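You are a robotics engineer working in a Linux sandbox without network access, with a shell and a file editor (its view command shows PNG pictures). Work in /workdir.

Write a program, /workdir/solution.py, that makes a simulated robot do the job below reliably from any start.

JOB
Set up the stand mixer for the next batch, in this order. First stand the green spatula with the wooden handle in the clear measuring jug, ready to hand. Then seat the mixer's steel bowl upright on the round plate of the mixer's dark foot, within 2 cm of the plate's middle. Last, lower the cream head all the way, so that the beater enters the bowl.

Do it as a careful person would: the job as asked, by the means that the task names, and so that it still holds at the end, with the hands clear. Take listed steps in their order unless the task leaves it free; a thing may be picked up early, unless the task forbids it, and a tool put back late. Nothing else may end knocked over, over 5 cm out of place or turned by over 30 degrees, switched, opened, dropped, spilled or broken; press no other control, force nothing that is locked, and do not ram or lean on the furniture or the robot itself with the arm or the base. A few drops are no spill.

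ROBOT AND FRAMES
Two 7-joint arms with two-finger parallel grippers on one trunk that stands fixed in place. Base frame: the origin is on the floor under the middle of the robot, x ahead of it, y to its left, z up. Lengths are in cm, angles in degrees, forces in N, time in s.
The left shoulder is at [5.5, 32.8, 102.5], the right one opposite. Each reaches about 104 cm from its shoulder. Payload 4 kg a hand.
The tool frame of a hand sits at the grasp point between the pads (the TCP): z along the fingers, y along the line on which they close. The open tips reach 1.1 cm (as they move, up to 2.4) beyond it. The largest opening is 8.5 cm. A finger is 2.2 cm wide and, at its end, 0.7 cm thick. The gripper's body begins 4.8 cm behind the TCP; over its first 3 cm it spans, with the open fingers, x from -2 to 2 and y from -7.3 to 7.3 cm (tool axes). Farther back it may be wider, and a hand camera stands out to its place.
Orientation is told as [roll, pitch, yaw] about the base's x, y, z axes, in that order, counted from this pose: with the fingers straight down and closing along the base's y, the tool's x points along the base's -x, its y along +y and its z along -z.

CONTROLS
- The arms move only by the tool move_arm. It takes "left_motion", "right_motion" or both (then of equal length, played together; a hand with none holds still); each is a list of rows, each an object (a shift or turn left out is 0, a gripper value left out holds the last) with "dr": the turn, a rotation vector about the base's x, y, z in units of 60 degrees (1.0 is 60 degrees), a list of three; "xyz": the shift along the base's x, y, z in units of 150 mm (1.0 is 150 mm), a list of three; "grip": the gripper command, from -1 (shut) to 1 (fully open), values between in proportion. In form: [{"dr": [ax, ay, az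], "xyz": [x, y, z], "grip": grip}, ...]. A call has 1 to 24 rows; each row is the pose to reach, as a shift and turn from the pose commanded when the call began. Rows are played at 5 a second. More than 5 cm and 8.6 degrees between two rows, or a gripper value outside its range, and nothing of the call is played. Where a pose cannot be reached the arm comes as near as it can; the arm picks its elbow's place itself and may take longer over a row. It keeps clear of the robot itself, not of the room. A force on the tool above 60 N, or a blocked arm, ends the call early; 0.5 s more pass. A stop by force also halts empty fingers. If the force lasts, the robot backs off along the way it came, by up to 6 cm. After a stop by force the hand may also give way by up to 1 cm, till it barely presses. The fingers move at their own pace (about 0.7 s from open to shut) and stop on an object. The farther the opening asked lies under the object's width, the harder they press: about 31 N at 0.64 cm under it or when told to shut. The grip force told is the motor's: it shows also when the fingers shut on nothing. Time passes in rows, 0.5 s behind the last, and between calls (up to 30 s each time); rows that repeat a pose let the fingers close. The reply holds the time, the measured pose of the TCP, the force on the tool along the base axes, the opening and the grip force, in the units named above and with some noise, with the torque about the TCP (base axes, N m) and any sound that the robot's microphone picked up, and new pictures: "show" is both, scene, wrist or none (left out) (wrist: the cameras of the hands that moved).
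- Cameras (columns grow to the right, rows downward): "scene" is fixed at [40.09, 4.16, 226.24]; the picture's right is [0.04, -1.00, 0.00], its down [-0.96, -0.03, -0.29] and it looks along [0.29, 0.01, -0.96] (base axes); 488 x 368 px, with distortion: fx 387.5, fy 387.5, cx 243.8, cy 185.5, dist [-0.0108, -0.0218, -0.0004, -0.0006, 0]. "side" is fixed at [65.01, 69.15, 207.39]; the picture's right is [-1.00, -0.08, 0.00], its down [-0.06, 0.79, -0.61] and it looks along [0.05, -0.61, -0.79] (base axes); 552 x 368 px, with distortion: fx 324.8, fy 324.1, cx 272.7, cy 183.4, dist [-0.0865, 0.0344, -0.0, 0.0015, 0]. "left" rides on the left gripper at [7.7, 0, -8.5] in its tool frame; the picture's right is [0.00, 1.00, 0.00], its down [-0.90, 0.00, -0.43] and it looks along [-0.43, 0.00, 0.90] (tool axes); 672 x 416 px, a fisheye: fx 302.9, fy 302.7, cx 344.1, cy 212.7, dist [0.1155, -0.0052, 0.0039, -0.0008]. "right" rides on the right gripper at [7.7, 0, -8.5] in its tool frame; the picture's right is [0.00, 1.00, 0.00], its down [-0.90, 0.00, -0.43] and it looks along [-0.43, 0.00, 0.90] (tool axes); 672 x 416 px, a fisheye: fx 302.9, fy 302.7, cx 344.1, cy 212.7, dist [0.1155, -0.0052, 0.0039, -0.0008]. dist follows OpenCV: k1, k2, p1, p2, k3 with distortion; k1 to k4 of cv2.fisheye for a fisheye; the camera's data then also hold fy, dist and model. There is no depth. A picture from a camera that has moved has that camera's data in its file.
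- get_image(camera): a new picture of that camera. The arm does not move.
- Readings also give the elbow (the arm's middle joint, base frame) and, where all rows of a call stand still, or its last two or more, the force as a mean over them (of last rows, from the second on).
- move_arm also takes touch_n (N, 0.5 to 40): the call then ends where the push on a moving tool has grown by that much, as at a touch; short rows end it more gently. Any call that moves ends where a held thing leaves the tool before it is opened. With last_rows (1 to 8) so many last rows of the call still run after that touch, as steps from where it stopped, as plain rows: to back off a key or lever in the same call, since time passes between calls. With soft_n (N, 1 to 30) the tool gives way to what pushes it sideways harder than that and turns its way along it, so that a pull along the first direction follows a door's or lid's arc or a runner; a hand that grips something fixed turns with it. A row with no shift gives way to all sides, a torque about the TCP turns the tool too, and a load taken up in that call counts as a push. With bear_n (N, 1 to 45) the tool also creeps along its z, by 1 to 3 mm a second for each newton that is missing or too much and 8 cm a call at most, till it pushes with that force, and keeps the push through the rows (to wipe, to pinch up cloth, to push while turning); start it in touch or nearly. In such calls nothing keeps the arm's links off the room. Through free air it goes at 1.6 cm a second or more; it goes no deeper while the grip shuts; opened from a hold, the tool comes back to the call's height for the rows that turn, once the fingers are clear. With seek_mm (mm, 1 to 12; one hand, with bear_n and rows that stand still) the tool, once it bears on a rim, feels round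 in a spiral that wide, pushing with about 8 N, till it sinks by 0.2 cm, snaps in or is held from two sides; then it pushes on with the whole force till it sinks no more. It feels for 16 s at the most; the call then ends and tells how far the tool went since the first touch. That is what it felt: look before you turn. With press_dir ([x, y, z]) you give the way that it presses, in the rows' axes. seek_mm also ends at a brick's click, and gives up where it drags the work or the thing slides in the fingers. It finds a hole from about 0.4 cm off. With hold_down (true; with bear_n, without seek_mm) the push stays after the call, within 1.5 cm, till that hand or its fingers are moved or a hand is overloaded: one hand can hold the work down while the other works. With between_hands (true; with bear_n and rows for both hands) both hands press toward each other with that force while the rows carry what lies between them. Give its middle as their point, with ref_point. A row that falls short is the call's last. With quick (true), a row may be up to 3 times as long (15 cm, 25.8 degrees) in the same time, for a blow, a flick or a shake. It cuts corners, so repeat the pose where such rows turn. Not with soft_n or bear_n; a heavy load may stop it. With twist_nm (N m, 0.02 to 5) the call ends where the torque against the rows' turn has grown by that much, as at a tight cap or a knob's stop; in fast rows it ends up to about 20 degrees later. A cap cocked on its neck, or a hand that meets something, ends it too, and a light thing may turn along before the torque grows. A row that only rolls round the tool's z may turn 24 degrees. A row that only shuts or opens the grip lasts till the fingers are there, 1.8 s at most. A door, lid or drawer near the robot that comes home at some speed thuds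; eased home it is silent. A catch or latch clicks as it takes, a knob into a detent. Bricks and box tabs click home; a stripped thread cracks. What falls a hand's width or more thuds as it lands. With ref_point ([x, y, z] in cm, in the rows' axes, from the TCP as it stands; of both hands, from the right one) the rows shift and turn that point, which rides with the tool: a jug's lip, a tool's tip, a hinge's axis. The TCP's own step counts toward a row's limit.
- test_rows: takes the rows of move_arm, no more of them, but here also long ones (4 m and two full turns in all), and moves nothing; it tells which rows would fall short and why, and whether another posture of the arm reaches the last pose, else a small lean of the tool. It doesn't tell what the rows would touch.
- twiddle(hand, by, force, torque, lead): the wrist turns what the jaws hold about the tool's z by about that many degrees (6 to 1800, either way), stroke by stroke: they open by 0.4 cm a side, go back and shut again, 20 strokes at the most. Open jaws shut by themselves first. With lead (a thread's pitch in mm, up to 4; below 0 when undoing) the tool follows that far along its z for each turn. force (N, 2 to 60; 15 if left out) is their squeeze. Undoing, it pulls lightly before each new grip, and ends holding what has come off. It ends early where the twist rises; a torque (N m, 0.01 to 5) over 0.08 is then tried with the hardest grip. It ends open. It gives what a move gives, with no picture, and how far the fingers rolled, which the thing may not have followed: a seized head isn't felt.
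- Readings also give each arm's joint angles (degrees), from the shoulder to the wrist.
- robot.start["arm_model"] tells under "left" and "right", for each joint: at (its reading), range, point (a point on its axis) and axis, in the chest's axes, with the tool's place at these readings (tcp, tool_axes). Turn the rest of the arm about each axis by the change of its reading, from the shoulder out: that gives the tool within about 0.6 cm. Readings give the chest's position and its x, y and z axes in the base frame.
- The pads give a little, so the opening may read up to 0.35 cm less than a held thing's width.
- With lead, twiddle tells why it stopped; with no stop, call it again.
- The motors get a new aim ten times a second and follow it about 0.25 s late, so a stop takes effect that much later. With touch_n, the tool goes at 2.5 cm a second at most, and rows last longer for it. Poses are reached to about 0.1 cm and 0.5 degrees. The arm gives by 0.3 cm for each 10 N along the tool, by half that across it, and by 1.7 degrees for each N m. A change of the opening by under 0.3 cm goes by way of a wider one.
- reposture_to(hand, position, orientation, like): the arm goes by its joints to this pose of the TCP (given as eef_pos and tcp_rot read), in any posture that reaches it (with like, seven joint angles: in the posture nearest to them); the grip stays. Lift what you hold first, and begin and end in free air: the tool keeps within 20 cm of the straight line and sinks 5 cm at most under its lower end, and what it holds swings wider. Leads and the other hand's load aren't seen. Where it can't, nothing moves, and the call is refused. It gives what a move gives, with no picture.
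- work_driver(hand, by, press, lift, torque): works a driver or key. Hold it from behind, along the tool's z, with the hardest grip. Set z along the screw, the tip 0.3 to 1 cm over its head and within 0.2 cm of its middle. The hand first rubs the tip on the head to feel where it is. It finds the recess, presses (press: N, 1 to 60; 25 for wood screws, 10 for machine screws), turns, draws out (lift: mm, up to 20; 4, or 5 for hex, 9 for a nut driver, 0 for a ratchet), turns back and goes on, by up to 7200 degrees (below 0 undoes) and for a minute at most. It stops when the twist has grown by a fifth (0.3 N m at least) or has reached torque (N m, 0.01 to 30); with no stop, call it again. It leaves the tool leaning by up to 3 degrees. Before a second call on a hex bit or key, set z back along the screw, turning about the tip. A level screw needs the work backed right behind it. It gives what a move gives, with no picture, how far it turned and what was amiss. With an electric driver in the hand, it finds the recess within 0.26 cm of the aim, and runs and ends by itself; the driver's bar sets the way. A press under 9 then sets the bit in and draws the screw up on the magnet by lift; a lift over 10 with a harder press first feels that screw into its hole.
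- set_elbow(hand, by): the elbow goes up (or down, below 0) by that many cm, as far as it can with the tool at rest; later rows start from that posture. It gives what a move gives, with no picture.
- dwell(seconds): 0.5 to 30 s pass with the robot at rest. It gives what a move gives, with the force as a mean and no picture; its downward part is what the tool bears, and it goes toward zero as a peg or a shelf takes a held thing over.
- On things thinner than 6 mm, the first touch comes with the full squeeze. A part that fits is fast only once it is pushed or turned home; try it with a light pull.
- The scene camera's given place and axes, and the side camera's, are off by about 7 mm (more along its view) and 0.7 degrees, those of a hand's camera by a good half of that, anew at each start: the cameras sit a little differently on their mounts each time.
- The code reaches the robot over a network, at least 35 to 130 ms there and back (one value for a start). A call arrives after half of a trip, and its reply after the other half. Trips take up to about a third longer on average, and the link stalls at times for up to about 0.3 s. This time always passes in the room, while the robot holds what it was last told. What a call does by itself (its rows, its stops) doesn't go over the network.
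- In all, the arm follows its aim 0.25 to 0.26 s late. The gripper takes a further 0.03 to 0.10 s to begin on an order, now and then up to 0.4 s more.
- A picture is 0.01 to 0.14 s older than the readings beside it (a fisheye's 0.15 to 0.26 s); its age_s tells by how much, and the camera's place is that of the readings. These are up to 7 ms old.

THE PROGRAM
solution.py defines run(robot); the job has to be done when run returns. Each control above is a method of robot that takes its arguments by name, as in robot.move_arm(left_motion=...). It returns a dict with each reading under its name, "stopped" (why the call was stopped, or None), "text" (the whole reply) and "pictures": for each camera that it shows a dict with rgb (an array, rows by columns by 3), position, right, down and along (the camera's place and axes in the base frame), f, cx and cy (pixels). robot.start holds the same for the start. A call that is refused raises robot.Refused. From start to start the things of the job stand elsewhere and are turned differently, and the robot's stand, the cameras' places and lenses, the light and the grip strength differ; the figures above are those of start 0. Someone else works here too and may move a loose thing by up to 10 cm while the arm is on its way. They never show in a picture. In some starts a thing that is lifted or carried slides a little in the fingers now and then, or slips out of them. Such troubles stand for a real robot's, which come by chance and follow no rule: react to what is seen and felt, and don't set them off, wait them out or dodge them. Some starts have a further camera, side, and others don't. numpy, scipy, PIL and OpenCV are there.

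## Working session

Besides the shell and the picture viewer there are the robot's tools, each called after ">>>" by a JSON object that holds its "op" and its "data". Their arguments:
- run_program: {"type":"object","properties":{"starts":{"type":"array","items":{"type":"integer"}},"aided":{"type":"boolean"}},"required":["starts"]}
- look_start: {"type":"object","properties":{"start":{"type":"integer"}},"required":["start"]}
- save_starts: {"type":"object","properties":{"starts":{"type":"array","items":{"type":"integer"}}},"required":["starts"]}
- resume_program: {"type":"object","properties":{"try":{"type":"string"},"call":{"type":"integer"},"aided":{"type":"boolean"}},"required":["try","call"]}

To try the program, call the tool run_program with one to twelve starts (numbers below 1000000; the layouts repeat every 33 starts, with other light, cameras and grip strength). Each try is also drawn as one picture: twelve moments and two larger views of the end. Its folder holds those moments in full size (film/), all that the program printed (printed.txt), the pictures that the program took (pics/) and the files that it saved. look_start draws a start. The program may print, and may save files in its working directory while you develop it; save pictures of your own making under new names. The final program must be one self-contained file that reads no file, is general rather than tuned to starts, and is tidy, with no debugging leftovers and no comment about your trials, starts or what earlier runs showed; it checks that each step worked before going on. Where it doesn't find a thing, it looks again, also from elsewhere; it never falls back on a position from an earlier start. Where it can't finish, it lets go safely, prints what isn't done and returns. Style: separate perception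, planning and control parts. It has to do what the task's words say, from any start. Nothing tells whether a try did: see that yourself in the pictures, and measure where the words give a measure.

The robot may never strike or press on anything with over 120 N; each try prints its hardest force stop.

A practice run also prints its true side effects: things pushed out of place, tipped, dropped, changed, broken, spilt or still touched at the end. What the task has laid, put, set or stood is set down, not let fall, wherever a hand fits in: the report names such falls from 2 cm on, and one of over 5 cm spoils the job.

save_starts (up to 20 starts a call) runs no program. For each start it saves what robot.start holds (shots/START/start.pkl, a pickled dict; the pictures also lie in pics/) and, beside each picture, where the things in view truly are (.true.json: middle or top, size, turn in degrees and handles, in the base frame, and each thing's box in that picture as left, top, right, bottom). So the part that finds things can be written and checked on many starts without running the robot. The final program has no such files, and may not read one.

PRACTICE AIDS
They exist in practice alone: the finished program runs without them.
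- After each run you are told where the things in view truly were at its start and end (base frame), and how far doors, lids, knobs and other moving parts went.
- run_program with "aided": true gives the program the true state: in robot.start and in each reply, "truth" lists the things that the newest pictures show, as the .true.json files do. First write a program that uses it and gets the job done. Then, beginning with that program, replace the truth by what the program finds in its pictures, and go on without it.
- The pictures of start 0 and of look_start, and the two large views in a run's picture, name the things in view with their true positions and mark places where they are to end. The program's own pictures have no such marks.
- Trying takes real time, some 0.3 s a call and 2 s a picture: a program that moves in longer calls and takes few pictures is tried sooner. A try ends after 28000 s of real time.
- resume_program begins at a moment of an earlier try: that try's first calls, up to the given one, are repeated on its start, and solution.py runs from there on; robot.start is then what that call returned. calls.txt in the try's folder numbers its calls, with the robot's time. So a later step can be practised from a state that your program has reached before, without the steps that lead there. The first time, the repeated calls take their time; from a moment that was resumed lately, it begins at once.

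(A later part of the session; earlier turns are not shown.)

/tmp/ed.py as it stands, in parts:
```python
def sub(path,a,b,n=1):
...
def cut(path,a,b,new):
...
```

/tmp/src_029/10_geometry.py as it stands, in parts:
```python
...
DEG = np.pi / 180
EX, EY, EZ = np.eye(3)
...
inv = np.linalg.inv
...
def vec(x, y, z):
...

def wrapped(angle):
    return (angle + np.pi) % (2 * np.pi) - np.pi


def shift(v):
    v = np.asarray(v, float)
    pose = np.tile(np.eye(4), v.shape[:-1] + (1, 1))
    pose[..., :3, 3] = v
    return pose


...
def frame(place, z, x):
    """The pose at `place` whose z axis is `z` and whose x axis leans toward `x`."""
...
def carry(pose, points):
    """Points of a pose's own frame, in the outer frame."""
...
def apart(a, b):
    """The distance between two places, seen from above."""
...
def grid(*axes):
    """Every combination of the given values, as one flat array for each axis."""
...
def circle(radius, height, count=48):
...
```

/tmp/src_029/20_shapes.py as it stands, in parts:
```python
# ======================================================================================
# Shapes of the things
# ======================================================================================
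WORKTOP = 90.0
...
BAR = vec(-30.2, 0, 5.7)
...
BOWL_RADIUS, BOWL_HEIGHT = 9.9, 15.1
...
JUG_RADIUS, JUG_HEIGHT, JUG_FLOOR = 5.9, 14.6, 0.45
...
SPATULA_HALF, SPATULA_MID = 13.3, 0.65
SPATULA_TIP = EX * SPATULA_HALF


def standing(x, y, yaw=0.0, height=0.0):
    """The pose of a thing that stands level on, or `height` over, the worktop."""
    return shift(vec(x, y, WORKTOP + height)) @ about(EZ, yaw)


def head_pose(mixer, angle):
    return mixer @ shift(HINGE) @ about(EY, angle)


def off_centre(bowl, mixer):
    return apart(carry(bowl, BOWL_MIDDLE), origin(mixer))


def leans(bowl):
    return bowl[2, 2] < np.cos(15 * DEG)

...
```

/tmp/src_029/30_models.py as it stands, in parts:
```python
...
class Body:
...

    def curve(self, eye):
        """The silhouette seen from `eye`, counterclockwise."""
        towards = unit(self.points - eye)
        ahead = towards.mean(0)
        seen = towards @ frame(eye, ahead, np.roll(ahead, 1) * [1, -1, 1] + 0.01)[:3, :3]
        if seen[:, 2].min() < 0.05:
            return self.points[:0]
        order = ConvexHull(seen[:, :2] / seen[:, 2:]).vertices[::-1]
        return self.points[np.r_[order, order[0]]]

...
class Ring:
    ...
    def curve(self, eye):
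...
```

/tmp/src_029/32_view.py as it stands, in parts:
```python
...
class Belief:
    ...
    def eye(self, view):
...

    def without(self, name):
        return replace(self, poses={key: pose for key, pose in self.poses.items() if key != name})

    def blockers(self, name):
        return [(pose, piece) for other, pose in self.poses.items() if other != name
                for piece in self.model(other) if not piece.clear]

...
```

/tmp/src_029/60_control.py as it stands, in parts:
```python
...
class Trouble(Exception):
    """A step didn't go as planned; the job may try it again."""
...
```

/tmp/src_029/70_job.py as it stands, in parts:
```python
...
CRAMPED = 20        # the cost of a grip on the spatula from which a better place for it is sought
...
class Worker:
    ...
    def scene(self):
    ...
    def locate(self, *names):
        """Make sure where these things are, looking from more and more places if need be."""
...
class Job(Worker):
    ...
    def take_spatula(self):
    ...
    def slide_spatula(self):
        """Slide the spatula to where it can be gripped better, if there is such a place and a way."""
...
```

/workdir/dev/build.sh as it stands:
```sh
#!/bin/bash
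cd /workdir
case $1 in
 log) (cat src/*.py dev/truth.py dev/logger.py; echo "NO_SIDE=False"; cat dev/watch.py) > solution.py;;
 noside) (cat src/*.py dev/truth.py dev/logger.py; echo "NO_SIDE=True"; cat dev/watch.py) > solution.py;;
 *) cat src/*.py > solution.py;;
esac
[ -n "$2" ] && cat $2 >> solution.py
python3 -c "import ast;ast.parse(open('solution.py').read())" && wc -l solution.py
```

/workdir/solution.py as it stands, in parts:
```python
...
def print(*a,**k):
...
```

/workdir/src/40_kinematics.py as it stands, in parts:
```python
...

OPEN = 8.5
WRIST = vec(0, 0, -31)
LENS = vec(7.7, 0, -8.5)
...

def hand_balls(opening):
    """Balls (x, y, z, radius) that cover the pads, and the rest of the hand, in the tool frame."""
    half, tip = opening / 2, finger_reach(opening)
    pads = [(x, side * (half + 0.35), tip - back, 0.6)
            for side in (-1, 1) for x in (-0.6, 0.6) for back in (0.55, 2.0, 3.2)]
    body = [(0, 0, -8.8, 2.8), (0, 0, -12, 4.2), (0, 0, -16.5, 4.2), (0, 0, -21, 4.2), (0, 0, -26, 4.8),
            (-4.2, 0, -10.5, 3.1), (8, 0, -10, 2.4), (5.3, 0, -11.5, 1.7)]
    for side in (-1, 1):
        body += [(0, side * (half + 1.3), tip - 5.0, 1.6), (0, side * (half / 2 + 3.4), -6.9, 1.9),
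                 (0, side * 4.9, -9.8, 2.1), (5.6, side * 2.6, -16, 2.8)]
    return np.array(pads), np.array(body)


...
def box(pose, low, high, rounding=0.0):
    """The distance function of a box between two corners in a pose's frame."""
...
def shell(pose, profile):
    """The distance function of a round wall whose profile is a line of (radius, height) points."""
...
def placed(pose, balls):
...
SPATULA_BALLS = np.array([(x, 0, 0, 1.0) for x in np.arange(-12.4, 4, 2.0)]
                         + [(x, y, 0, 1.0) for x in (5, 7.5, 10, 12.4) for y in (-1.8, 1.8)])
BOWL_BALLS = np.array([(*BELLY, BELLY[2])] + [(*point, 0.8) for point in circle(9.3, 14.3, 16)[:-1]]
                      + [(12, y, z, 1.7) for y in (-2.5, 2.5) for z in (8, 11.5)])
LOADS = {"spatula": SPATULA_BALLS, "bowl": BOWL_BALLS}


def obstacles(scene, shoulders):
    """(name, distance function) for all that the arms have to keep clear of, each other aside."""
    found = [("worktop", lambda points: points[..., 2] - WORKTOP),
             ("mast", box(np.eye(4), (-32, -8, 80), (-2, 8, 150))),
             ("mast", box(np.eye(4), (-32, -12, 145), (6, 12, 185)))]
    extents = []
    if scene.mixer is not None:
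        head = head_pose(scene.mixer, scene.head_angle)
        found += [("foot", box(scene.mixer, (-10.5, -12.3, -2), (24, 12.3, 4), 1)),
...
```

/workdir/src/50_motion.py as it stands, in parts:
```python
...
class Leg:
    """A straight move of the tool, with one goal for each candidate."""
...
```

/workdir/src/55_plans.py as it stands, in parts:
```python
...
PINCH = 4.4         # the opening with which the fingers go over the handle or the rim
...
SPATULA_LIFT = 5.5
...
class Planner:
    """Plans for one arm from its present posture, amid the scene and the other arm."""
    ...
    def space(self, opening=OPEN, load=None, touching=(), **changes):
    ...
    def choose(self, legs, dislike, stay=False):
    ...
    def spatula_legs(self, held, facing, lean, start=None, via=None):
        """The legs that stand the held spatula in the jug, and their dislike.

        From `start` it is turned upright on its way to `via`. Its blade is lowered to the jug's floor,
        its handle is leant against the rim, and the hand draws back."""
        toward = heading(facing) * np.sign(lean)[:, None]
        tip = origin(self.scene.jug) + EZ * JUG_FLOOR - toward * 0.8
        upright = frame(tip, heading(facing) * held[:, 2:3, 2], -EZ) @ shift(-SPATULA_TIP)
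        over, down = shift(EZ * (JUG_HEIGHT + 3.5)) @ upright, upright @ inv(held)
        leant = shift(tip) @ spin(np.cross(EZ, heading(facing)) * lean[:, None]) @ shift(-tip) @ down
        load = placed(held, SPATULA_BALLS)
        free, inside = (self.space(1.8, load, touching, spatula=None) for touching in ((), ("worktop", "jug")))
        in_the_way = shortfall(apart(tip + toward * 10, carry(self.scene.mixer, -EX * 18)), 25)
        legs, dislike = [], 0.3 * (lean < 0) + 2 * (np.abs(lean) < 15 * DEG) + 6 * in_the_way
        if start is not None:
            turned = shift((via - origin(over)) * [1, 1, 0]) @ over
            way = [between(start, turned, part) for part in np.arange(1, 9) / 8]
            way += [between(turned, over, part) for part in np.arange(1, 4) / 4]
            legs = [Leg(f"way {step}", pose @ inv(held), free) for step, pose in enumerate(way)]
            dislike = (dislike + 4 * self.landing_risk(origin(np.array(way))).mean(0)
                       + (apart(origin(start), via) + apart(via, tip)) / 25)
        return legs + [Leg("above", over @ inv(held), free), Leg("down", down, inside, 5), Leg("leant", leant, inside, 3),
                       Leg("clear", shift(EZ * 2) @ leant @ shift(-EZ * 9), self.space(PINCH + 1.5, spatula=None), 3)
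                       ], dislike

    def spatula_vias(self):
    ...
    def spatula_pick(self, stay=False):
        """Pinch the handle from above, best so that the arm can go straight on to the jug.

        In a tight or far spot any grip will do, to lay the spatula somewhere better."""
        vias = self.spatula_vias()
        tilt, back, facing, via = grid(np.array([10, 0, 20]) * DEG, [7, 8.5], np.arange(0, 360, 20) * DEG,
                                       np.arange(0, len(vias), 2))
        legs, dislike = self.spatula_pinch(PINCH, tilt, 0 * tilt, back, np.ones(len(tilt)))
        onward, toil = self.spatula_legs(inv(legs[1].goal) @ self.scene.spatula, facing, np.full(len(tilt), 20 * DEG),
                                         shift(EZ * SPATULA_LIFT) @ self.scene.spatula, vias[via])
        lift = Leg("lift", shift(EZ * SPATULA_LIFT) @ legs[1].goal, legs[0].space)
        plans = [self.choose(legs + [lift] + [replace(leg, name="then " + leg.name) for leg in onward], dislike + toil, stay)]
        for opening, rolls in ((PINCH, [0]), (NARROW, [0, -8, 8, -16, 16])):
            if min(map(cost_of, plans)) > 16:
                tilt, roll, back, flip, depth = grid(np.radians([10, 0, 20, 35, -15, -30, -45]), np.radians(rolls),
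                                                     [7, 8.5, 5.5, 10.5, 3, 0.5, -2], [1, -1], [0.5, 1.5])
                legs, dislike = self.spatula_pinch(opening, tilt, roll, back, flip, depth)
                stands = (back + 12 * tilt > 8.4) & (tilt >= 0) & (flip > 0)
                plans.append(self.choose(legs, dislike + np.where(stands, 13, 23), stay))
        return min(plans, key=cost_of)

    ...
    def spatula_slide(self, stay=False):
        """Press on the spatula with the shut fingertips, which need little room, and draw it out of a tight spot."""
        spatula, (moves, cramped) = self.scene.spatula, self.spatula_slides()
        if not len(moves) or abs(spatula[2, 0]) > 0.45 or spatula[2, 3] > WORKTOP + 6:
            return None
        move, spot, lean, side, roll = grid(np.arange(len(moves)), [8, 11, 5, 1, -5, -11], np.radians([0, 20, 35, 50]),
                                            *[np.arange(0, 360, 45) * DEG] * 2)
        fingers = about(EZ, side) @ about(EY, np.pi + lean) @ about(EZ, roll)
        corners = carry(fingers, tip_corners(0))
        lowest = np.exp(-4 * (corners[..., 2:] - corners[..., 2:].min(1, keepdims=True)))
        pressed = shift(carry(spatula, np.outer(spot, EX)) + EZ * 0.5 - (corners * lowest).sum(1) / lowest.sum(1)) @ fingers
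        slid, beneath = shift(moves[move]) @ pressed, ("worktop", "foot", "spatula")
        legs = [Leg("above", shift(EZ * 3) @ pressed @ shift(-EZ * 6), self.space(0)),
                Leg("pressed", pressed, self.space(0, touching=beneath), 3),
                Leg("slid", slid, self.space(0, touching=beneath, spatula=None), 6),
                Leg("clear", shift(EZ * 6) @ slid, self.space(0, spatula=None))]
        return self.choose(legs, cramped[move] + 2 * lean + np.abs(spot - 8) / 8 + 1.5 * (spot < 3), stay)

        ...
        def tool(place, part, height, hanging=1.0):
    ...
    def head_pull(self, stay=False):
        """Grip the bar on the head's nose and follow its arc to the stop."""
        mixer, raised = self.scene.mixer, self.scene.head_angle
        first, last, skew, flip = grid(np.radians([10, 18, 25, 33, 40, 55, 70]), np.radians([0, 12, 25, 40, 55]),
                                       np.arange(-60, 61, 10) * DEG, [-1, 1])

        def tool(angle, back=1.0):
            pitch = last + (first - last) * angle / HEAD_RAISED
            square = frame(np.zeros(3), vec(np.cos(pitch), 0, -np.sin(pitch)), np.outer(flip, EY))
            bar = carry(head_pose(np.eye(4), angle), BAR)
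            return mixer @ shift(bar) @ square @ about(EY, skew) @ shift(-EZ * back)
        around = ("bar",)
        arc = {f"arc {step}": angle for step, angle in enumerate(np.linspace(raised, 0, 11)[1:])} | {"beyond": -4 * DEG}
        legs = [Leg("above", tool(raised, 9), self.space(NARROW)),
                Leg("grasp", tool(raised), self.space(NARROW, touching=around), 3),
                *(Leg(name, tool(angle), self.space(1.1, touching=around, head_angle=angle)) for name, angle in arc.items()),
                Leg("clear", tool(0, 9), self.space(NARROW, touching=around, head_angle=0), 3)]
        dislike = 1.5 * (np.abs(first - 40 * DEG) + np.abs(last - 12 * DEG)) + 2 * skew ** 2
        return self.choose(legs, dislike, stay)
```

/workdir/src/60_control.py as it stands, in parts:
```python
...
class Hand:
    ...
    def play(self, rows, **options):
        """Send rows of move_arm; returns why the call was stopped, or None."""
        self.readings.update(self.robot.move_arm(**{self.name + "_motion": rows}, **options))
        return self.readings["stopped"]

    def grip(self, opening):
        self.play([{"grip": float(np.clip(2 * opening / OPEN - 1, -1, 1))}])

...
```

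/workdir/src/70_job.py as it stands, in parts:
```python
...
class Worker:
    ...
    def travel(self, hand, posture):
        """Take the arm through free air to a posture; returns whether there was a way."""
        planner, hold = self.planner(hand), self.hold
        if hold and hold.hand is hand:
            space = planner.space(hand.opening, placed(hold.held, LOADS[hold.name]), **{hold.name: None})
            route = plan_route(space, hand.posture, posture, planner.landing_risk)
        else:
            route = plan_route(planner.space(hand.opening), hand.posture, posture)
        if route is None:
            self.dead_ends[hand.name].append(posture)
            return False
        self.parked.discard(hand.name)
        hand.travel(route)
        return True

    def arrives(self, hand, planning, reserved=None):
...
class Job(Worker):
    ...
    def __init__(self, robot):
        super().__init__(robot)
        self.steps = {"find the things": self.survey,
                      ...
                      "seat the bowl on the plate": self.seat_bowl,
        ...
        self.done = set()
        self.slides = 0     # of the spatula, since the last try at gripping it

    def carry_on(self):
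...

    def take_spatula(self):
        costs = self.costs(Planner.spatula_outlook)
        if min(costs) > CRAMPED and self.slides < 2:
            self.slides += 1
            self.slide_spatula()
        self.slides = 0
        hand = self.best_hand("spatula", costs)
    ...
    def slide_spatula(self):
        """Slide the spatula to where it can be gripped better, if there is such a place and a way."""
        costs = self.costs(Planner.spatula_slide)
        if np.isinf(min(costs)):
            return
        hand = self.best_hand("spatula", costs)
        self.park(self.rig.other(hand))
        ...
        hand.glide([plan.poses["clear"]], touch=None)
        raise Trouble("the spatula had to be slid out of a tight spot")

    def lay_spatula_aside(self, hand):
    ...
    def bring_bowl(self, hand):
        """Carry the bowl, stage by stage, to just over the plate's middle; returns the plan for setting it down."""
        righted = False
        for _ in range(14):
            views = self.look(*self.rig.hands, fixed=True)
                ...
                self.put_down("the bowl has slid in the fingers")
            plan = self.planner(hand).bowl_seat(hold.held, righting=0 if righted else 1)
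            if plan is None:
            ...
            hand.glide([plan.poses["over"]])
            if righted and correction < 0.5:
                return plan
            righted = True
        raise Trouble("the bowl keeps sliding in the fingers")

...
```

```bash
cd /workdir; cat src/34_search.py src/36_eyes.py
```

```text
# ======================================================================================
# Perception: searching
# ======================================================================================

@dataclass
class Patch:
    """A rectangle of places on the worktop, on which pictures are laid out flat."""
    low: np.ndarray
    high: np.ndarray
    step: float
    border: float       # the maps reach this much farther than the places

    def places(self, height=0.0, padded=False):
        pad = self.pad if padded else 0
        x, y = (low + self.step * np.arange(-pad, int((high - low) / self.step) + pad)
                for low, high in zip(self.low[:2], self.high[:2]))
        return vec(x[:, None], y, WORKTOP + height)

    @property
    def pad(self):
        return int(self.border / self.step) + 1

    def flatten(self, belief, name, view, image, height):
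        """The image as it lies at this height, and where that level is in plain view."""
        eye, places = belief.eye(view), self.places(height, padded=True)
        stride = max(1, int(1.3 / self.step))
        seen = np.kron(belief.sees(name, view, places[::stride, ::stride])[1], np.ones((stride, stride), np.float32))
        return sample(image, view.project((places - origin(eye)) @ eye[:3, :3])), seen[:len(places), :places.shape[1]]

    def blend(self, belief, name, views, colour, height, unseen):
        """The mean of the views' colour maps at this height, with a value for what none of them sees."""
        flats = [self.flatten(belief, name, view, colour(view), height) for view in views]
        count = sum(seen for _, seen in flats)
        return np.where(count, sum(flat * seen for flat, seen in flats) / np.maximum(count, 1), unseen)

    def offset(self, padded, point):
        """For each place, the map's value at that offset from it."""
        i, j = self.pad + np.round(point[:2] / self.step).astype(int)
        return padded[i:len(padded) + i - 2 * self.pad, j:padded.shape[1] + j - 2 * self.pad]

    def peaks(self, score, count, radius=3.0):
        """Indices of the best scores above zero, no two of them within `radius`."""
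        score, reach, found = score.copy(), int(radius / self.step), []
        while len(found) < count and score.max() > 0:
            i, j = np.unravel_index(score.argmax(), score.shape)
            score[max(i - reach, 0):i + reach + 1, max(j - reach, 0):j + reach + 1] = 0
            found.append((i, j))
        return found


def frame_points(low, high, height, spacing=4.0):
    """Points along the sides of a level rectangle."""
    corners = np.array([low, (high[0], low[1]), high, (low[0], high[1]), low], float)
    points = np.vstack([np.linspace(a, b, max(int(norm(b - a) / spacing), 1), endpoint=False)
                        for a, b in zip(corners, corners[1:])])
    return vec(*points.T, height)


def greenness(view):
    return np.clip(view.green / 0.1 - 1, -1, 1)


def brownness(view):
    return np.clip(view.brown / 0.12 - 1, -1, 1)


def darkness(view):
    return view.dark


# Points of a thing, the colour that they should have (or lack, with a weight below 0), and a weight.
PATTERNS = {
    "mixer": [(frame_points((-8.5, -10), (21, 10), 3), darkness, 1.0),
              (frame_points((-13.5, -15), (27, 15), 1), darkness, -1.0),
              (frame_points((-2, -2), (2, 2), 3), darkness, -0.15),
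              (frame_points((15, -2), (19, 2), 14), darkness, 0.2),
              (frame_points((15, -3), (21, 3), 33), darkness, -0.3),
              (frame_points((7, -3), (13, 3), 43), darkness, -0.3)],
    "bag": [(frame_points((-5.5, -11.5), (5.5, 11.5), height), brownness, 0.5) for height in (2, 28)]
           + [(frame_points((-10, -16), (10, 16), height), brownness, -0.15) for height in (2, 28)],
}


def pattern_votes(belief, name, views, low, high, count):
    """Poses at which the views show the thing's pattern of colours, the best first, with their scores."""
    patch = Patch(low, high, 1.25, 32)
    maps = {level: patch.blend(belief, name, views, *level, -0.2)
            for level in {(colour, points[0, 2]) for points, colour, _ in PATTERNS[name]}}
    yaws = np.arange(0, 360, 6) * DEG
    scores = np.array([sum(weight / len(points) * sum(patch.offset(maps[colour, points[0, 2]], point)
                                                      for point in carry(about(EZ, yaw), points))
                           for points, colour, weight in PATTERNS[name]) for yaw in yaws])
    scores /= sum(abs(weight) for _, _, weight in PATTERNS[name])
    places, score = patch.places(), scores.max(0)
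    score[norm(places[..., :2]) < 38] = 0
    return [(shift(places[at]) @ about(EZ, yaws[scores[(slice(None), *at)].argmax()]), score[at])
            for at in patch.peaks(score, count)]


BLADE_MIDDLE = EX * 9
SPATULA_PATTERN = [(frame_points((6, -1.5), (12, 1.5), 0, 2), greenness, 1.0),
                   (frame_points((1, -4.5), (15.5, 4.5), 0, 5), greenness, -0.5),
                   (vec(np.arange(-12, 2.5, 2), 0, 0), brownness, 0.8),
                   (frame_points((-15.5, -2.8), (1, 2.8), 0, 5), brownness, -0.3)]


def spatula_match(belief, views, poses):
    """From -1 to 1 for each pose: how well the views show the spatula's colours there."""
    total = 0
    for points, colour, weight in SPATULA_PATTERN:
        sights = [belief.sees("spatula", view, carry(poses, points)) for view in views]
        shown = sum(sample(colour(view), pixels) * seen for view, (pixels, seen) in zip(views, sights))
        total = total + weight * (shown / (sum(seen for _, seen in sights) + 0.3)).mean(1)
    return total / sum(abs(weight) for _, _, weight in SPATULA_PATTERN)


def spatula_votes(belief, name, views, low, high, count):
    """Poses of the spatula, lying or leaning, with its blade at the greenest spots; the best first."""
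    patch, heights = Patch(low, high, 1.3, 0), [SPATULA_MID] + ([2.5, 4.5, 7, 10] if len(views) > 1 else [])
    green = []
    for height in heights:
        flats = [patch.flatten(belief, name, view, greenness(view), height) for view in views]
        mean = sum((flat + 0.7) * seen for flat, seen in flats) / (sum(seen for _, seen in flats) + 1)
        green.append(ndimage.uniform_filter(mean, 3))
    green, votes = np.array(green), []
    for at in patch.peaks(green.max(0), count + 2, 5):
        place = patch.places(heights[green[(slice(None), *at)].argmax()], padded=True)[at]
        x, y, yaw = grid(*[np.arange(-2, 2.1, 1)] * 2, np.arange(0, 360, 6) * DEG)
        flat = standing(place[0] + x, place[1] + y, yaw, SPATULA_MID) @ shift(-BLADE_MIDDLE)
        yaw, dip, move = grid(np.arange(0, 360, 8) * DEG, np.radians([-10, 0, 10, 22, 35, 48, 60, 70]), np.arange(7))
        moves = np.r_[np.zeros((1, 3)), np.eye(3), -np.eye(3)] * 1.3
        free = shift(place + moves[move]) @ about(EZ, yaw) @ about(EY, dip) @ shift(-BLADE_MIDDLE)
        free = free[carry(free, np.outer([-1, 1], SPATULA_TIP))[..., 2].min(1) > WORKTOP - 1]
        for poses, handicap in ((flat, 0), (free, 0.05))[:len(heights)]:
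            match = spatula_match(belief, views, poses) - handicap
            votes.append((poses[match.argmax()], match.max()))
    if "jug" in belief.poses:
        poses = spatula_stances(origin(belief.poses["jug"]))
        match = spatula_match(belief, views, poses)
        votes.append((poses[match.argmax()], match.max()))
    return sorted(votes, key=lambda vote: -vote[1])[:count]


def spatula_stances(jug):
    """The ways in which the spatula can stand in the jug: its tip on the floor, its handle against the rim."""
    side, aside, back, twist = grid(np.arange(0, 360, 10) * DEG, [-2, 0, 2], [0, 1.5, 3], np.radians([0, 60, 120]))
    tip = jug + EZ * JUG_FLOOR - heading(side) * back[:, None] + heading(side + np.pi / 2) * aside[:, None]
    rim = jug + EZ * JUG_HEIGHT + heading(side) * (JUG_RADIUS - 0.7)
    return frame(tip, tip - rim, heading(side + twist)) @ about(EY, -np.pi / 2) @ shift(-SPATULA_TIP)


TAKEN = [("bowl", EX * 0, 13), ("mixer", EX * 0, 14), ("mixer", EX * 14, 14), ("bag", -EY * 7, 10), ("bag", EY * 7, 10)]


def crossings(image, spread, edges=0.7):
    """For twelve directions, from -1 to 1: how clearly a line or an edge lies across it at each pixel."""
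    dx, dy, dxx, dxy, dyy = (ndimage.gaussian_filter(image, 1.0, order)
                             for order in ((1, 0), (0, 1), (2, 0), (1, 1), (0, 2)))
    energy = edges * (dx * dx + dy * dy) + dxx * dxx + dyy * dyy
    power = np.array([edges * (c * dx + s * dy) ** 2 + (c * c * dxx + 2 * c * s * dxy + s * s * dyy) ** 2
                      for c, s, _ in heading(np.arange(12) * 15 * DEG)], np.float32)
    clear = power / (power + 0.5 * cv2.GaussianBlur(energy, (0, 0), spread) + 0.006 ** 2)
    return clear - np.roll(clear, 6, 0)


def ring_map(patch, belief, name, view, ring):
    """For each place, how clearly the view shows this ring of a thing that stands there."""
    blur = 0.4 * patch.step * view.picture["f"] / norm(origin(view.nominal) - (patch.low + patch.high) / 2)
    flat, seen = patch.flatten(belief, name, view, cv2.GaussianBlur(view.light, (0, 0), max(blur, 0.1)), ring.height)
    lines = crossings(flat, 1.5 / patch.step, 0 if ring.look == "thread" else 0.7) * seen
    return sum(patch.offset(lines[(step + 1) // 2 % 12], heading(step * 7.5 * DEG) * ring.radius)
               for step in range(48)) / 48


def ring_votes(belief, name, views, low, high, count, height=0.0):
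    """Poses at which the views show the rings of the bowl or the jug, the best first, with their scores."""
    patch = Patch(low, high, 0.3 if name == "jug" else 0.5, 11)
    rings = [replace(piece, height=piece.height + height) for piece in MODELS[name] if isinstance(piece, Ring)]
    places, score = patch.places(height), 0
    for view in views:
        first, second = (ring_map(patch, belief, name, view, ring) for ring in rings)
        here = ndimage.maximum_filter(first + 0.7 * ndimage.maximum_filter(second, 3), 3)
        score = score + np.maximum(here, 0) ** 2
    score = np.sqrt(score) * (norm(places[..., :2]) > 38)
    if name == "jug":
        # The worktop shows through the clear jug, so nothing gaudy can be where it stands.
        gaudy = patch.blend(belief, name, views, lambda view: view.gaudy, 1.5, 0)
        score *= np.clip(1.2 - 3 * patch.offset(ndimage.uniform_filter(gaudy, int(10 / patch.step)), EX * 0), 0.2, 1)
    for other, middle, radius in TAKEN * (not height):
        if other != name and other in belief.poses:
            score[apart(places, carry(belief.poses[other], middle)) < radius] = 0
    return [(shift(places[at]), score[at]) for at in patch.peaks(score, count)]


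def propped_votes(belief, views, middle, count):
    """Poses around this place at which the views show the rim of a tipped bowl, the best first."""
    x, y, way = grid(*[np.arange(-27, 28, 1.5)] * 2, np.arange(0, 360, 15) * DEG)
    poses = standing(middle[0] + x, middle[1] + y, way, 0.6) @ shift(BELLY) @ about(EY, PROPPED) @ shift(-BELLY)
    rims, score = carry(poses, circle(BOWL_RADIUS, BOWL_HEIGHT, 32)), 0
    for view in views:
        eye = belief.eye(view)
        pixels, scale = view.project(carry(inv(eye), rims)), view.picture["f"] / norm(origin(eye) - middle)
        slack, wide = (np.array([1, 1, 1]) + np.array([0, 2, 2]) * int(reach * scale) for reach in (0.75, 4))
        lines = ndimage.maximum_filter(crossings(view.light, 1.5 * scale) * view.free, slack)
        lines = (lines - ndimage.uniform_filter(lines, wide)) * view.free
        sector = np.round(-bearing(np.gradient(pixels, axis=1)) / (15 * DEG)).astype(int) % 12
        column, row = np.moveaxis(pixels.round().clip(0, np.array(view.free.shape[::-1]) - 1).astype(int), -1, 0)
        score = score + lines[sector, row, column].mean(1)
    votes = []
    for _ in range(count):
        votes.append((poses[score.argmax()], score.max()))
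        score[norm(rims.mean(1) - rims[score.argmax()].mean(0)) < 4] = 0
    return votes


TURNS = np.arange(-180, 180, 2) * DEG
BOWL_HANDLE = ndimage.zoom(vec([10.8, 11.8, 12.7, 13.2, 13.3, 13.3, 13.1, 12.4, 11.4, 10.4], 0,
                               [12.9, 12.9, 12.4, 11.4, 10.3, 9.2, 8.0, 7.1, 6.9, 6.9]), (2.4, 1), order=1)


def bar_evidence(belief, view, curve):
    """For each further turn of the bowl, how clearly the view shows a thin bar along this curve on it."""
    bowl, local = belief.poses["bowl"], carry(about(EZ, TURNS), curve)
    eye = carry(inv(bowl), origin(belief.eye(view)))
    scale = view.picture["f"] / norm(eye - EZ * 10)
    pixels, seen = belief.sees("bowl", view, carry(bowl, local))
    seen[seen] = ~MODELS["bowl"][-1].blocks(eye, local[seen] - 0.8 * heading(bearing(local[seen])))
    along = np.gradient(pixels, axis=1)
    across = unit(along)[..., ::-1] * [-1, 1]
    slopes = np.stack([ndimage.gaussian_filter(view.light, 0.7, order) for order in ((0, 1), (1, 0))], -1)
    texture = cv2.GaussianBlur((slopes ** 2).sum(-1), (0, 0), max(3, 1.5 * scale)) + 0.004 ** 2

    def edge(aside):
        at = pixels + across * np.copysign(max(1, abs(aside) * scale), aside)
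        over, beside = ((sample(slopes, at) * way).sum(-1) ** 2 for way in (across, unit(along)))
        return (over - beside) / (over + beside + sample(texture, at))
    sides = np.mean([np.maximum(edge(0.3 * side), edge(0.5 * side)) for side in (-1, 1)], 0)
    return ((sides - 0.1) * seen * norm(along)).sum(1) / np.sqrt(scale) / 10


def handle_votes(belief, views):
    """For each further turn of the bowl, the views' votes for its handle: a bar that doesn't run on outward."""
    beyond = BOWL_HANDLE[:12] + EX * 4
    return sum(ndimage.maximum_filter1d(bar_evidence(belief, view, BOWL_HANDLE)
                                        - bar_evidence(belief, view, beyond).clip(0), 3, mode="wrap") for view in views)


def front_edge(belief, views):
    """The worktop's front edge: the clearest long line that has the things behind it."""
    things = np.array([origin(belief.poses[name]) for name in ("mixer", "bowl", "jug") if name in belief.poses])
    middle = things[0]
    patch = Patch(middle - 90, middle + 90, 0.6, 0)
    flats = [patch.flatten(belief, "", view, view.light, 0) for view in views]
    slopes = [(*(ndimage.gaussian_filter(flat, 1.2, order) for order in ((1, 0), (0, 1))), seen)
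              for flat, seen in flats]
    corner, best = patch.places(padded=True)[0, 0], (-np.inf, None)
    for yaw in bearing(middle) + np.arange(-60, 61, 1.5) * DEG:
        across, along = heading(yaw), heading(yaw + np.pi / 2)
        depths = np.arange(36, max((things @ across).min() - 4, 37), 0.6)
        line = depths[:, None, None] * across + (middle @ along + np.arange(-55, 56, 2))[:, None] * along
        cells = (line - corner)[..., 1::-1] / patch.step
        score = 0
        for dx, dy, seen in slopes:
            step, cross = (sample((dx * v[0] + dy * v[1]).astype(np.float32), cells) for v in (across, along))
            clear = (np.tanh(np.abs(step) / 0.03) - np.tanh(np.abs(cross) / 0.03)) * sample(seen, cells)
            score = score + ndimage.maximum_filter1d(clear.mean(1), 3)
        if score.max() > best[0]:
            best = score.max(), standing(*(across * depths[score.argmax()])[:2], yaw)
    return best[1]


# ======================================================================================
# Perception: keeping track of the things
# ======================================================================================

SEARCHES = {"mixer": (pattern_votes, 5), "bag": (pattern_votes, 10), "spatula": (spatula_votes, 3),
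            "bowl": (ring_votes, 3), "jug": (ring_votes, 3)}       # who names candidates, and how many
LEAST_VOTE = {"mixer": 0.1, "bag": 0.3, "spatula": 0.4, "bowl": 0.3, "jug": 0.42}
LEAST_SUPPORT = {"mixer": 0.25, "bag": 0.17, "spatula": 0.2, "bowl": 0.21, "jug": 0.14}
TILTED = np.array([2, 2, 2, 10 * DEG, 10 * DEG, 10 * DEG])
GRIP_PLAY = {"spatula": [1.5, 0.1, 0.5, 1.5 * DEG, 8 * DEG, 1.5 * DEG],       # in the tool frame
             "bowl": [0.7, 0.3, 0.7, 5 * DEG, 5 * DEG, 5 * DEG]}
SLIPS = {"spatula": [(EX * slide, EY * swing)
                     for slide in (0, -2, 2, -4, 4) for swing in (0, -10, 10, -25, 25, -40, 40)],
         "bowl": [(-EZ * slide, vec(-sag, swing, 0))
                  for slide, sags in ((0, (0, 10)), (1.7, (0, 12)), (3.4, (0, 12, 26, 40, 52)))
                  for sag in sags for swing in (0, -13, 13, -27, 27, -42, 42) if sag + abs(swing) < 70]}
CLEAR_SUPPORT = 0.42
WITHIN_REACH = vec(-20, -125, WORKTOP), vec(115, 125, WORKTOP)


def around(place, reach=20):
    return place - vec(reach, reach, 0), place + vec(reach, reach, 0)


def slipped(pose, tool, move, turn):
    """The pose of a held thing after a shift and a turn, in degrees, about the fingertips.

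    Their z axis is the thing's own, and their y axis runs across the pads toward the thing's middle."""
    tips = carry(tool, EZ * finger_reach(0))
    inward = tool[:3, 1] * np.copysign(1, tool[:3, 1] @ (origin(pose) - tips))
    axes = frame(tips, pose[:3, 2], np.cross(inward, pose[:3, 2]))
    return axes @ spin(np.radians(turn)) @ shift(move) @ inv(axes) @ pose


class Eyes:
    """Turns views into knowledge of the scene."""

    def __init__(self):
        self.belief, self.edge = Belief.initial(), None

    def scene(self):
        things = {name: self.belief.poses.get(name) for name in MODELS}
        return Scene(head_angle=self.belief.head_angle, edge=self.edge, **things)

    @staticmethod
    def focus(views):
        """A first guess at the middle of the workplace: where the scene camera is aimed."""
        eye = next(view.nominal for view in views if view.camera == "scene")
        return origin(eye) + eye[:3, 2] * (WORKTOP + 10 - eye[2, 3]) / eye[2, 2]

    def put(self, name, pose, spread=TILTED / 2):
        self.belief = self.belief.placing(name, pose, spread)

    def votes(self, name, views, low, high):
        belief, (voter, count) = self.belief, SEARCHES[name]
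        votes = voter(belief, name, views, low, high, count)
        if name == "bowl" and "mixer" in belief.poses:
            votes += voter(belief, name, views, *around(origin(belief.poses["mixer"]), 12), 1, PLATE_TOP)
        if name == "bowl" and name in belief.poses:
            votes = [(pose @ about(EZ, yaw_of(belief.poses[name])), vote) for pose, vote in votes]
        return votes

    def fit_anew(self, name, pose, views):
        level = abs(pose[2, 2]) > 0.9995 and pose[2, 3] < WORKTOP + 1
        return self.belief.placing(name, pose, LOOSE if level else TILTED).fitted(name, views)

    def best_fit(self, name, views, votes, least_vote=0.0):
        """The belief with the thing at that one of the voted poses which the views bear out best, and its support."""
        best = 0, 0, self.belief
        for pose, vote in votes:
            if vote > least_vote:
                fit = self.fit_anew(name, pose, views)
                support = fit.support(name, views)
                best = max(best, (vote * support, support, fit), key=lambda entry: entry[0])
        return best[2], best[1]

    def follow(self, name, views, region):
        """Search the region for the thing. One that is known is only refined, unless it shows better elsewhere."""
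        fit, support = self.best_fit(name, views, self.votes(name, views, *region), LEAST_VOTE[name])
        if name in self.belief.poses:
            kept = self.belief.loosened(name).fitted(name, views)
            if kept.surprise > 5:       # it has been moved, which must not be blamed on the cameras
                kept = self.fit_anew(name, kept.poses[name], views)
            kept_support = kept.support(name, views)
            if kept_support > 0.8 * support:
                return kept, kept_support
        return fit, support

    def accept(self, name, fit, support):
        """Take on the fit if the views bear it out well enough; returns whether they do."""
        if support > LEAST_SUPPORT[name]:
            self.belief = fit
        return support > LEAST_SUPPORT[name]

    def find(self, name, views):
        fits = [self.follow(name, views, WITHIN_REACH)]
        if name == "bowl" and name in self.belief.poses and fits[0][1] < CLEAR_SUPPORT:
            votes = propped_votes(self.belief, views, origin(self.belief.poses[name]), 6)
            fits.append(self.best_fit(name, views, votes))
        fit, support = max(fits, key=lambda entry: entry[1])
        found = self.accept(name, fit, 0.72 * support)      # a wide search meets more look-alikes
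        if found and name == "spatula":
            self.settle_spatula(views)
        return found

    def settle_spatula(self, views):
        """Pictures tell heights poorly, so a spatula that seems to lie nearly flat is taken to do so."""
        spatula = self.belief.poses["spatula"]
        if carry(spatula, np.outer([-1, 1], SPATULA_TIP))[:, 2].max() < WORKTOP + SPATULA_MID + 1.3:
            flat = standing(*origin(spatula)[:2], yaw_of(spatula), SPATULA_MID)
            self.belief = self.belief.placing("spatula", flat).fitted("spatula", views)

    def track(self, name, views):
        return self.accept(name, *self.follow(name, views, around(origin(self.belief.poses[name]))))

    def stays(self, name, views):
        """Whether views that are too poor to refine the thing's pose show it where it was."""
        place = origin(self.belief.poses[name])
        fit, support = self.follow(name, views, around(place))
        return support > 0.6 * LEAST_SUPPORT[name] and apart(origin(fit.poses[name]), place) < 2

    def spot_jug(self, views, place):
        """Find the jug in close views of this place, which leave little doubt."""
        votes = self.votes("jug", views, *around(place))
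        return self.accept("jug", *self.best_fit("jug", views, votes, 1.5 * LEAST_VOTE["jug"]))

    def map_room(self, views):
        """Find the worktop's front edge and the tall paper bag, which the arms have to mind.

        Till it is seen, the bowl's handle is taken to be on the side that is hidden from the robot."""
        self.edge = front_edge(self.belief, views)
        self.find("bag", views)
        bowl = self.belief.poses["bowl"]
        self.put("bowl", bowl @ about(EZ, yaw_of(self.edge) - yaw_of(bowl)), LOOSE)

    def jug_places(self, views):
        """Places on the worktop where the jug seems to stand, the likeliest first."""
        found = []
        for pose, vote in ring_votes(self.belief, "jug", views, *WITHIN_REACH, 14):
            if carry(inv(self.edge), origin(pose))[0] > 2:
                fit = self.belief.placing("jug", pose).fitted("jug", views)
                found.append((vote * fit.support("jug", views), origin(fit.poses["jug"])))
        return [place for _, place in sorted(found, key=lambda entry: -entry[0])[:4]]

    def see_bowl_handle(self, views):
        """Turn the bowl to where its handle shows; in doubt it stays as it was."""
        turn = TURNS[(handle_votes(self.belief, views) - 0.5 * np.abs(np.sin(TURNS / 2))).argmax()]
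        self.put("bowl", self.belief.poses["bowl"] @ about(EZ, turn), LOOSE)
        self.belief = self.belief.fitted("bowl", views)

    def in_hand(self, name, pose, tool, views):
        """The pose of a held thing, which may have slid or sagged from the given one; None if it doesn't show.

        Large slips are tried only while no small one is clearly borne out."""
        best = 0, None
        for move, turn in sorted(SLIPS[name], key=lambda slip: np.hypot(norm(slip[0]) * 5, norm(slip[1]))):
            if np.hypot(norm(move) * 5, norm(turn)) > 16 and best[0] > CLEAR_SUPPORT:
                break
            fit = self.belief.placing(name, slipped(pose, tool, move, turn), GRIP_PLAY[name], tool).fitted(name, views)
            support = fit.support(name, views)
            if support > 1.1 * best[0]:
                best = support, fit
        return self.belief.poses[name] if self.accept(name, best[1], best[0]) else None

    def see_head(self, views):
        """Find the angle at which the views bear out the head's outline best."""
        def support(angle):
            return replace(self.belief, head_angle=angle).support("mixer", views, FIRST_HEAD_PIECE)
        rough = max(np.arange(0, 51, 2.5) * DEG, key=support)
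        angle = max(np.clip(rough + np.arange(-2, 2.1, 0.5) * DEG, 0, HEAD_RAISED), key=support)
        self.belief = replace(self.belief, head_angle=angle)
```

```bash
cd /workdir; dev/build.sh final; awk 'length>120{print FILENAME":"FNR": "length}' src/*.py; python3 -m pyflakes solution.py 2>&1 | head; python3 - <<'E'
import ast,re,collections
s=open('/workdir/solution.py').read(); t=ast.parse(s)
words=collections.Counter(re.findall(r'[A-Za-z_]\w*',s))
for n in ast.walk(t):
    names=[]
    if isinstance(n,(ast.FunctionDef,ast.ClassDef)): names=[n.name]
    elif isinstance(n,(ast.Import,ast.ImportFrom)): names=[a.asname or a.name for a in n.names]
    elif isinstance(n,ast.Name) and isinstance(n.ctx,ast.Store): names=[n.id]
    for x in names:
        if words[x]<2: print('once',x,n.lineno)
for f in ast.walk(t):
    if isinstance(f,ast.FunctionDef):
        st={n.id for n in ast.walk(f) if isinstance(n,ast.Name) and isinstance(n.ctx,ast.Store)}|{a.arg for a in f.args.args}
        ld={n.id for n in ast.walk(f) if isinstance(n,ast.Name) and isinstance(n.ctx,ast.Load)}
        if st-ld-{'_','self','cls'}: print('unused in',f.name,st-ld-{'_','self','cls'})
        if f.end_lineno-f.lineno>32: print('long',f.name,f.end_lineno-f.lineno)
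E
python3 --version
```

```text
2410 solution.py
src/55_plans.py:119: 122
src/55_plans.py:139: 126
src/55_plans.py:208: 124
src/55_plans.py:322: 125
python3.13: No module named pyflakes
once wrapped 51
once without 530
long find_edges 37
long obstacles 48
long best_plan 35
long plan_route 41
unused in curve {'eye'}
Python 3.13.15
```

```bash
cd /workdir; python3 - <<'E'
exec(open('/tmp/ed.py').read())
cut('src/10_geometry.py','def wrapped(','def shift(','')
s=open('dev/truth.py').read()
if 'def wrapped' not in s: open('dev/truth.py','w').write('\ndef wrapped(angle): return (angle + np.pi) % (2 * np.pi) - np.pi\n'+s)
cut('src/32_view.py','    def without(','    def blockers(','')
sub('src/30_models.py','''    def curve(self, eye):
        return circle(self.radius, self.height)''','''    def curve(self, _eye):
        return circle(self.radius, self.height)''')

# the hand's shape belongs to the shapes
k='src/40_kinematics.py'
cut(k,'OPEN = 8.5\n','def hand_balls(','')
sub('src/20_shapes.py','''SPATULA_TIP = EX * SPATULA_HALF
''','''SPATULA_TIP = EX * SPATULA_HALF

# Hand, in its tool frame.
OPEN = 8.5
WRIST = vec(0, 0, -31)
LENS = vec(7.7, 0, -8.5)
LENS_TILT = 25.5 * DEG


def finger_reach(opening):
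    """How far the fingertips stand out beyond the TCP."""
    return 2.4 - 1.3 * (opening / OPEN) ** 2


def tip_corners(opening):
    """The outer corners of the fingertips in the tool frame."""
    return vec(*grid([-1.1, 1.1], np.array([-1, 1]) * (opening / 2 + 0.7)), finger_reach(opening))
''')
sub('src/20_shapes.py','# Shapes of the things','# Shapes of the things and of the hand')

cut(k,'def obstacles(','@dataclass\nclass Space','''def thing_solids(scene):
    """(name, distance function) for the pieces of the things that have been found."""
    if scene.mixer is not None:
        head = head_pose(scene.mixer, scene.head_angle)
        yield "foot", box(scene.mixer, (-10.5, -12.3, -2), (24, 12.3, 4), 1)
        yield "column", box(scene.mixer, (12.4, -5.6, 0), (22.5, 5.6, 23), 1)
        yield "head", box(head, (-27.6, -6.3, 0), (2.7, 6.3, 11.9), 1.2)
        yield "dial", box(head, (-8, -9, 3), (-2, -5, 8.5))
        yield "hub", box(head, (-25, -4.5, -2.5), (-16, 4.5, 2), 2)
        yield "beater", box(head, (-21, -5.8, -14), (-20, 5.8, -5.6), 0.5)
        yield "beater", box(head, (-21, -2.5, -16.6), (-20, 2.5, 0), 0.5)
        yield "bar", box(head, (-30.8, -4.1, 5), (-27, 4.1, 6.2), 0.5)
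    if scene.bowl is not None:
        yield "bowl", shell(scene.bowl, [(0, 0.5), (4.5, 0.5), (9, 5.5), (BOWL_RADIUS, BOWL_HEIGHT)])
        yield "bowl handle", box(scene.bowl, (9.5, -1.5, 6), (13.9, 1.5, 13.5), 0.5)
    if scene.jug is not None:
        berth = scene.jug_berth
        yield "jug", shell(scene.jug, [(0, 0), (4.6, 0), (JUG_RADIUS + 0.3, JUG_HEIGHT)])
        yield "jug handle", shell(scene.jug, [(berth, 4), (berth, 12.5), (berth - 1.4, 13.6), (5, 13.6)])
    if scene.spatula is not None:
        yield "spatula", box(scene.spatula, (-SPATULA_HALF, -1, -0.7), (3.5, 1, 0.7))
        yield "spatula", box(scene.spatula, (3.5, -2.7, -0.7), (SPATULA_HALF, 2.7, 0.7))
    if scene.bag is not None:
        yield "bag", box(scene.bag, (-8, -14, 0), (8, 14, 31))
        yield "bag", box(scene.bag, (-9, -7, 28), (9, 7, 42))


def room_solids(scene, shoulders):
    """(name, distance function) for the worktop, the robot's mast and all that isn't known to be free."""
    yield "worktop", lambda points: points[..., 2] - WORKTOP
    yield "mast", box(np.eye(4), (-32, -8, 80), (-2, 8, 150))
    yield "mast", box(np.eye(4), (-32, -12, 145), (6, 12, 185))
    if scene.mixer is None or scene.edge is None:
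        yield "unseen", lambda points: 52 - apart(points[..., None, :], shoulders).min(-1)
        return
    if scene.jug is None:
        yield "unseen", box(scene.edge, (0, -300, -9), (300, 300, JUG_HEIGHT + 1))

    # Only the stretch of worktop that the things and the robot span is known to be free.
    taken = np.vstack([placed(inv(scene.edge) @ getattr(scene, name), np.array(balls, float))
                       for name, balls in FOOTPRINTS.items() if getattr(scene, name) is not None])
    sides = carry(inv(scene.edge), shoulders)[:, 1]
    depth = max((taken[:, 0] + taken[:, 3]).max() + 2, 50)
    left = max((taken[:, 1] + taken[:, 3]).max() + 20, sides.max() + 36)
    right = min((taken[:, 1] - taken[:, 3]).min() - 20, sides.min() - 36)
    yield "beyond", box(scene.edge, (depth, -300, -99), (300, 300, 300))
    yield "beyond", box(scene.edge, (-18, left, -99), (300, 300, 300))
    yield "beyond", box(scene.edge, (-18, -300, -99), (300, right, 300))


def obstacles(scene, shoulders):
    """All that the arms have to keep clear of, each other aside."""
    return [*room_solids(scene, shoulders), *thing_solids(scene)]


''')
sub(k,'''LOADS = {"spatula": SPATULA_BALLS, "bowl": BOWL_BALLS}
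''','''LOADS = {"spatula": SPATULA_BALLS, "bowl": BOWL_BALLS}
FOOTPRINTS = {"mixer": [(0, 0, 0, 11), (12, 0, 0, 11), (24.5, 0, 0, 6)], "bowl": [(0, 0, 0, 10)],
              "jug": [(0, 0, 0, 6)], "spatula": SPATULA_BALLS, "bag": [(0, 0, 0, 6)]}
''')

p='src/55_plans.py'
sub(p,'''        return legs + [Leg("above", over @ inv(held), free), Leg("down", down, inside, 5), Leg("leant", leant, inside, 3),
                       Leg("clear", shift(EZ * 2) @ leant @ shift(-EZ * 9), self.space(PINCH + 1.5, spatula=None), 3)
                       ], dislike
''','''        legs += [Leg("above", over @ inv(held), free), Leg("down", down, inside, 5), Leg("leant", leant, inside, 3),
                 Leg("clear", shift(EZ * 2) @ leant @ shift(-EZ * 9), self.space(PINCH + 1.5, spatula=None), 3)]
        return legs, dislike
''')
sub(p,'''        lift = Leg("lift", shift(EZ * SPATULA_LIFT) @ legs[1].goal, legs[0].space)
        plans = [self.choose(legs + [lift] + [replace(leg, name="then " + leg.name) for leg in onward], dislike + toil, stay)]
''','''        legs.append(Leg("lift", shift(EZ * SPATULA_LIFT) @ legs[1].goal, legs[0].space))
        plans = [self.choose(legs + [replace(leg, name="then " + leg.name) for leg in onward], dislike + toil, stay)]
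''')
sub(p,'''        pressed = shift(carry(spatula, np.outer(spot, EX)) + EZ * 0.5 - (corners * lowest).sum(1) / lowest.sum(1)) @ fingers
''','''        contact = (corners * lowest).sum(1) / lowest.sum(1)
        pressed = shift(carry(spatula, np.outer(spot, EX)) + EZ * 0.5 - contact) @ fingers
''')
sub(p,'''                *(Leg(name, tool(angle), self.space(1.1, touching=around, head_angle=angle)) for name, angle in arc.items()),
''','''                *(Leg(name, tool(angle), self.space(1.1, touching=bar, head_angle=angle))
                  for name, angle in arc.items()),
''')
sub(p,'touching=around','touching=bar',0)
sub(p,'        around = ("bar",)\n','        bar = ("bar",)\n')
sub(p,'''            bar = carry(head_pose(np.eye(4), angle), BAR)
            return mixer @ shift(bar) @ square''','''            place = carry(head_pose(np.eye(4), angle), BAR)
            return mixer @ shift(place) @ square''')

c='src/60_control.py'
sub(c,'''        self.readings.update(self.robot.move_arm(**{self.name + "_motion": rows}, **options))
''','''        try:
            self.readings.update(self.robot.move_arm(**{self.name + "_motion": rows}, **options))
        except self.robot.Refused as refusal:
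            raise Trouble(f"the {self.name} arm refused a move: {refusal}") from refusal
''')

j='src/70_job.py'
cut(j,'    def take_spatula(self):','        self.slides = 0\n        hand','''    def take_spatula(self):
        costs = self.costs(Planner.spatula_outlook)
        while min(costs) > CRAMPED and self.slides < 2 and self.slide_spatula():
            self.locate("spatula")
            costs = self.costs(Planner.spatula_outlook)
''')
sub(j,'''        """Slide the spatula to where it can be gripped better, if there is such a place and a way."""
        costs = self.costs(Planner.spatula_slide)
        if np.isinf(min(costs)):
            return
''','''        """Slide the spatula to where it can be gripped better; returns whether there was such a place and a way."""
        costs = self.costs(Planner.spatula_slide)
        if np.isinf(min(costs)):
            return False
        self.slides += 1
''')
sub(j,'''        raise Trouble("the spatula had to be slid out of a tight spot")
''','''        return True
''')
sub(j,'''        righted = False
''','''        level = False
''')
sub(j,'righting=0 if righted else 1','righting=0 if level else 1')
sub(j,'''            if righted and correction < 0.5:
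                return plan
            righted = True
''','''            if level and correction < 0.5:
                return plan
            level = True
''')
E
dev/build.sh final; awk 'length>120{print FILENAME":"FNR": "length}' src/*.py; head -12 src/40_kinematics.py; cat dev/simall.sh; time dev/simall.sh sm 0
```

```text
2415 solution.py


# ======================================================================================
# Planning: the arms and the room
# ======================================================================================

def hand_balls(opening):
    """Balls (x, y, z, radius) that cover the pads, and the rest of the hand, in the tool frame."""
    half, tip = opening / 2, finger_reach(opening)
    pads = [(x, side * (half + 0.35), tip - back, 0.6)
            for side in (-1, 1) for x in (-0.6, 0.6) for back in (0.55, 2.0, 3.2)]
    body = [(0, 0, -8.8, 2.8), (0, 0, -12, 4.2), (0, 0, -16.5, 4.2), (0, 0, -21, 4.2), (0, 0, -26, 4.8),
#!/bin/bash
# simall.sh mode offset
cd /workdir; export OMP_NUM_THREADS=1
python3 dev/sim.py $1 $(seq $2 2 $(($2+22))) > /tmp/a.txt 2>&1 &
python3 dev/sim.py $1 $(seq $(($2+1)) 2 $(($2+22))) > /tmp/b.txt 2>&1; wait
cat /tmp/a.txt /tmp/b.txt | uniq -c | cut -c6-200
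 1 # seed 0 bowl jug # left tilt 30 Trouble: slipped.
 1 # left tilt 30 #  hops 65 15s
 1 # seed 2 bowl spatula # left tilt 30 Trouble: slipped.
 1 # left tilt 30 #  hops 78 15s
 1 # seed 4 bowl bowl # left tilt 30 #  hops 49 12s
 1 # seed 6 spatula jug Trouble: slipped.
 1 # slid [-21.   0.] # slid [-6.  0.] # odd grip -15 0 # back spatula straight 0.1 Trouble: the spatula can't be stood in the jug with this grip.
 1 # left tilt 30 #  hops 99 17s
 1 # seed 8 bowl spatula # left tilt 30 #  hops 67 12s
 1 # seed 10 bowl bowl # right tilt 30 Trouble: slipped.
 1 # right tilt 30 #  hops 52 15s
 1 # seed 12 spatula spatula # odd grip 10 8 Trouble: slipped.
 1 Trouble: neither hand can get at the spatula.
 1 # slid [-9.  0.] # left tilt 37 #  hops 84 17s
 1 # seed 14 spatula bowl # slid [3. 6.] Trouble: slipped.
 1 # slid [-6.  3.] # left tilt 45 #  hops 72 20s
 1 # seed 16 spatula jug Trouble: slipped.
 1 # left tilt 30 #  hops 74 17s
 1 # seed 18 bowl jug # left tilt 30 Trouble: slipped.
 1 # left tilt 30 #  hops 88 17s
 1 # seed 20 bowl spatula # left tilt 30 Trouble: slipped.
 1 # left tilt 30 #  hops 64 12s
 1 # seed 22 bowl jug # left tilt 30 #  hops 51 13s
 1 # seed 1 spatula jug Trouble: slipped.
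 1 # slid [ -3. -12.] # left tilt 30 #  hops 77 18s
 1 # seed 3 bowl spatula # left tilt 30 Trouble: slipped.
 1 # left tilt 30 #  hops 63 14s
 1 # seed 5 bowl bowl # left tilt 30 Trouble: slipped.
 1 # left tilt 30 #  hops 68 11s
 1 # seed 7 bowl jug # left tilt 30 Trouble: slipped.
 1 # left tilt 30 #  hops 89 13s
 1 # seed 9 spatula bowl Trouble: slipped.
 1 # left tilt 30 #  hops 66 14s
 1 # seed 11 spatula spatula Trouble: slipped.
 1 # left tilt 30 #  hops 85 18s
 1 # seed 13 bowl bowl # left tilt 30 #  hops 56 9s
 1 # seed 15 bowl bowl # left tilt 30 Trouble: slipped.
 1 # left tilt 30 #  hops 72 14s
 1 # seed 17 bowl bowl # left tilt 37 Trouble: slipped.
 1 # left tilt 30 #  hops 62 13s
 1 # seed 19 spatula jug # slid [-3. -9.] Trouble: slipped.
 1 # left tilt 30 #  hops 84 16s
 1 # seed 21 spatula bowl Trouble: slipped.
 1 # slid [  3. -12.] # left tilt 30 #  hops 84 18s
real	3m1.915s
user	5m36.807s
sys	0m1.492s
```

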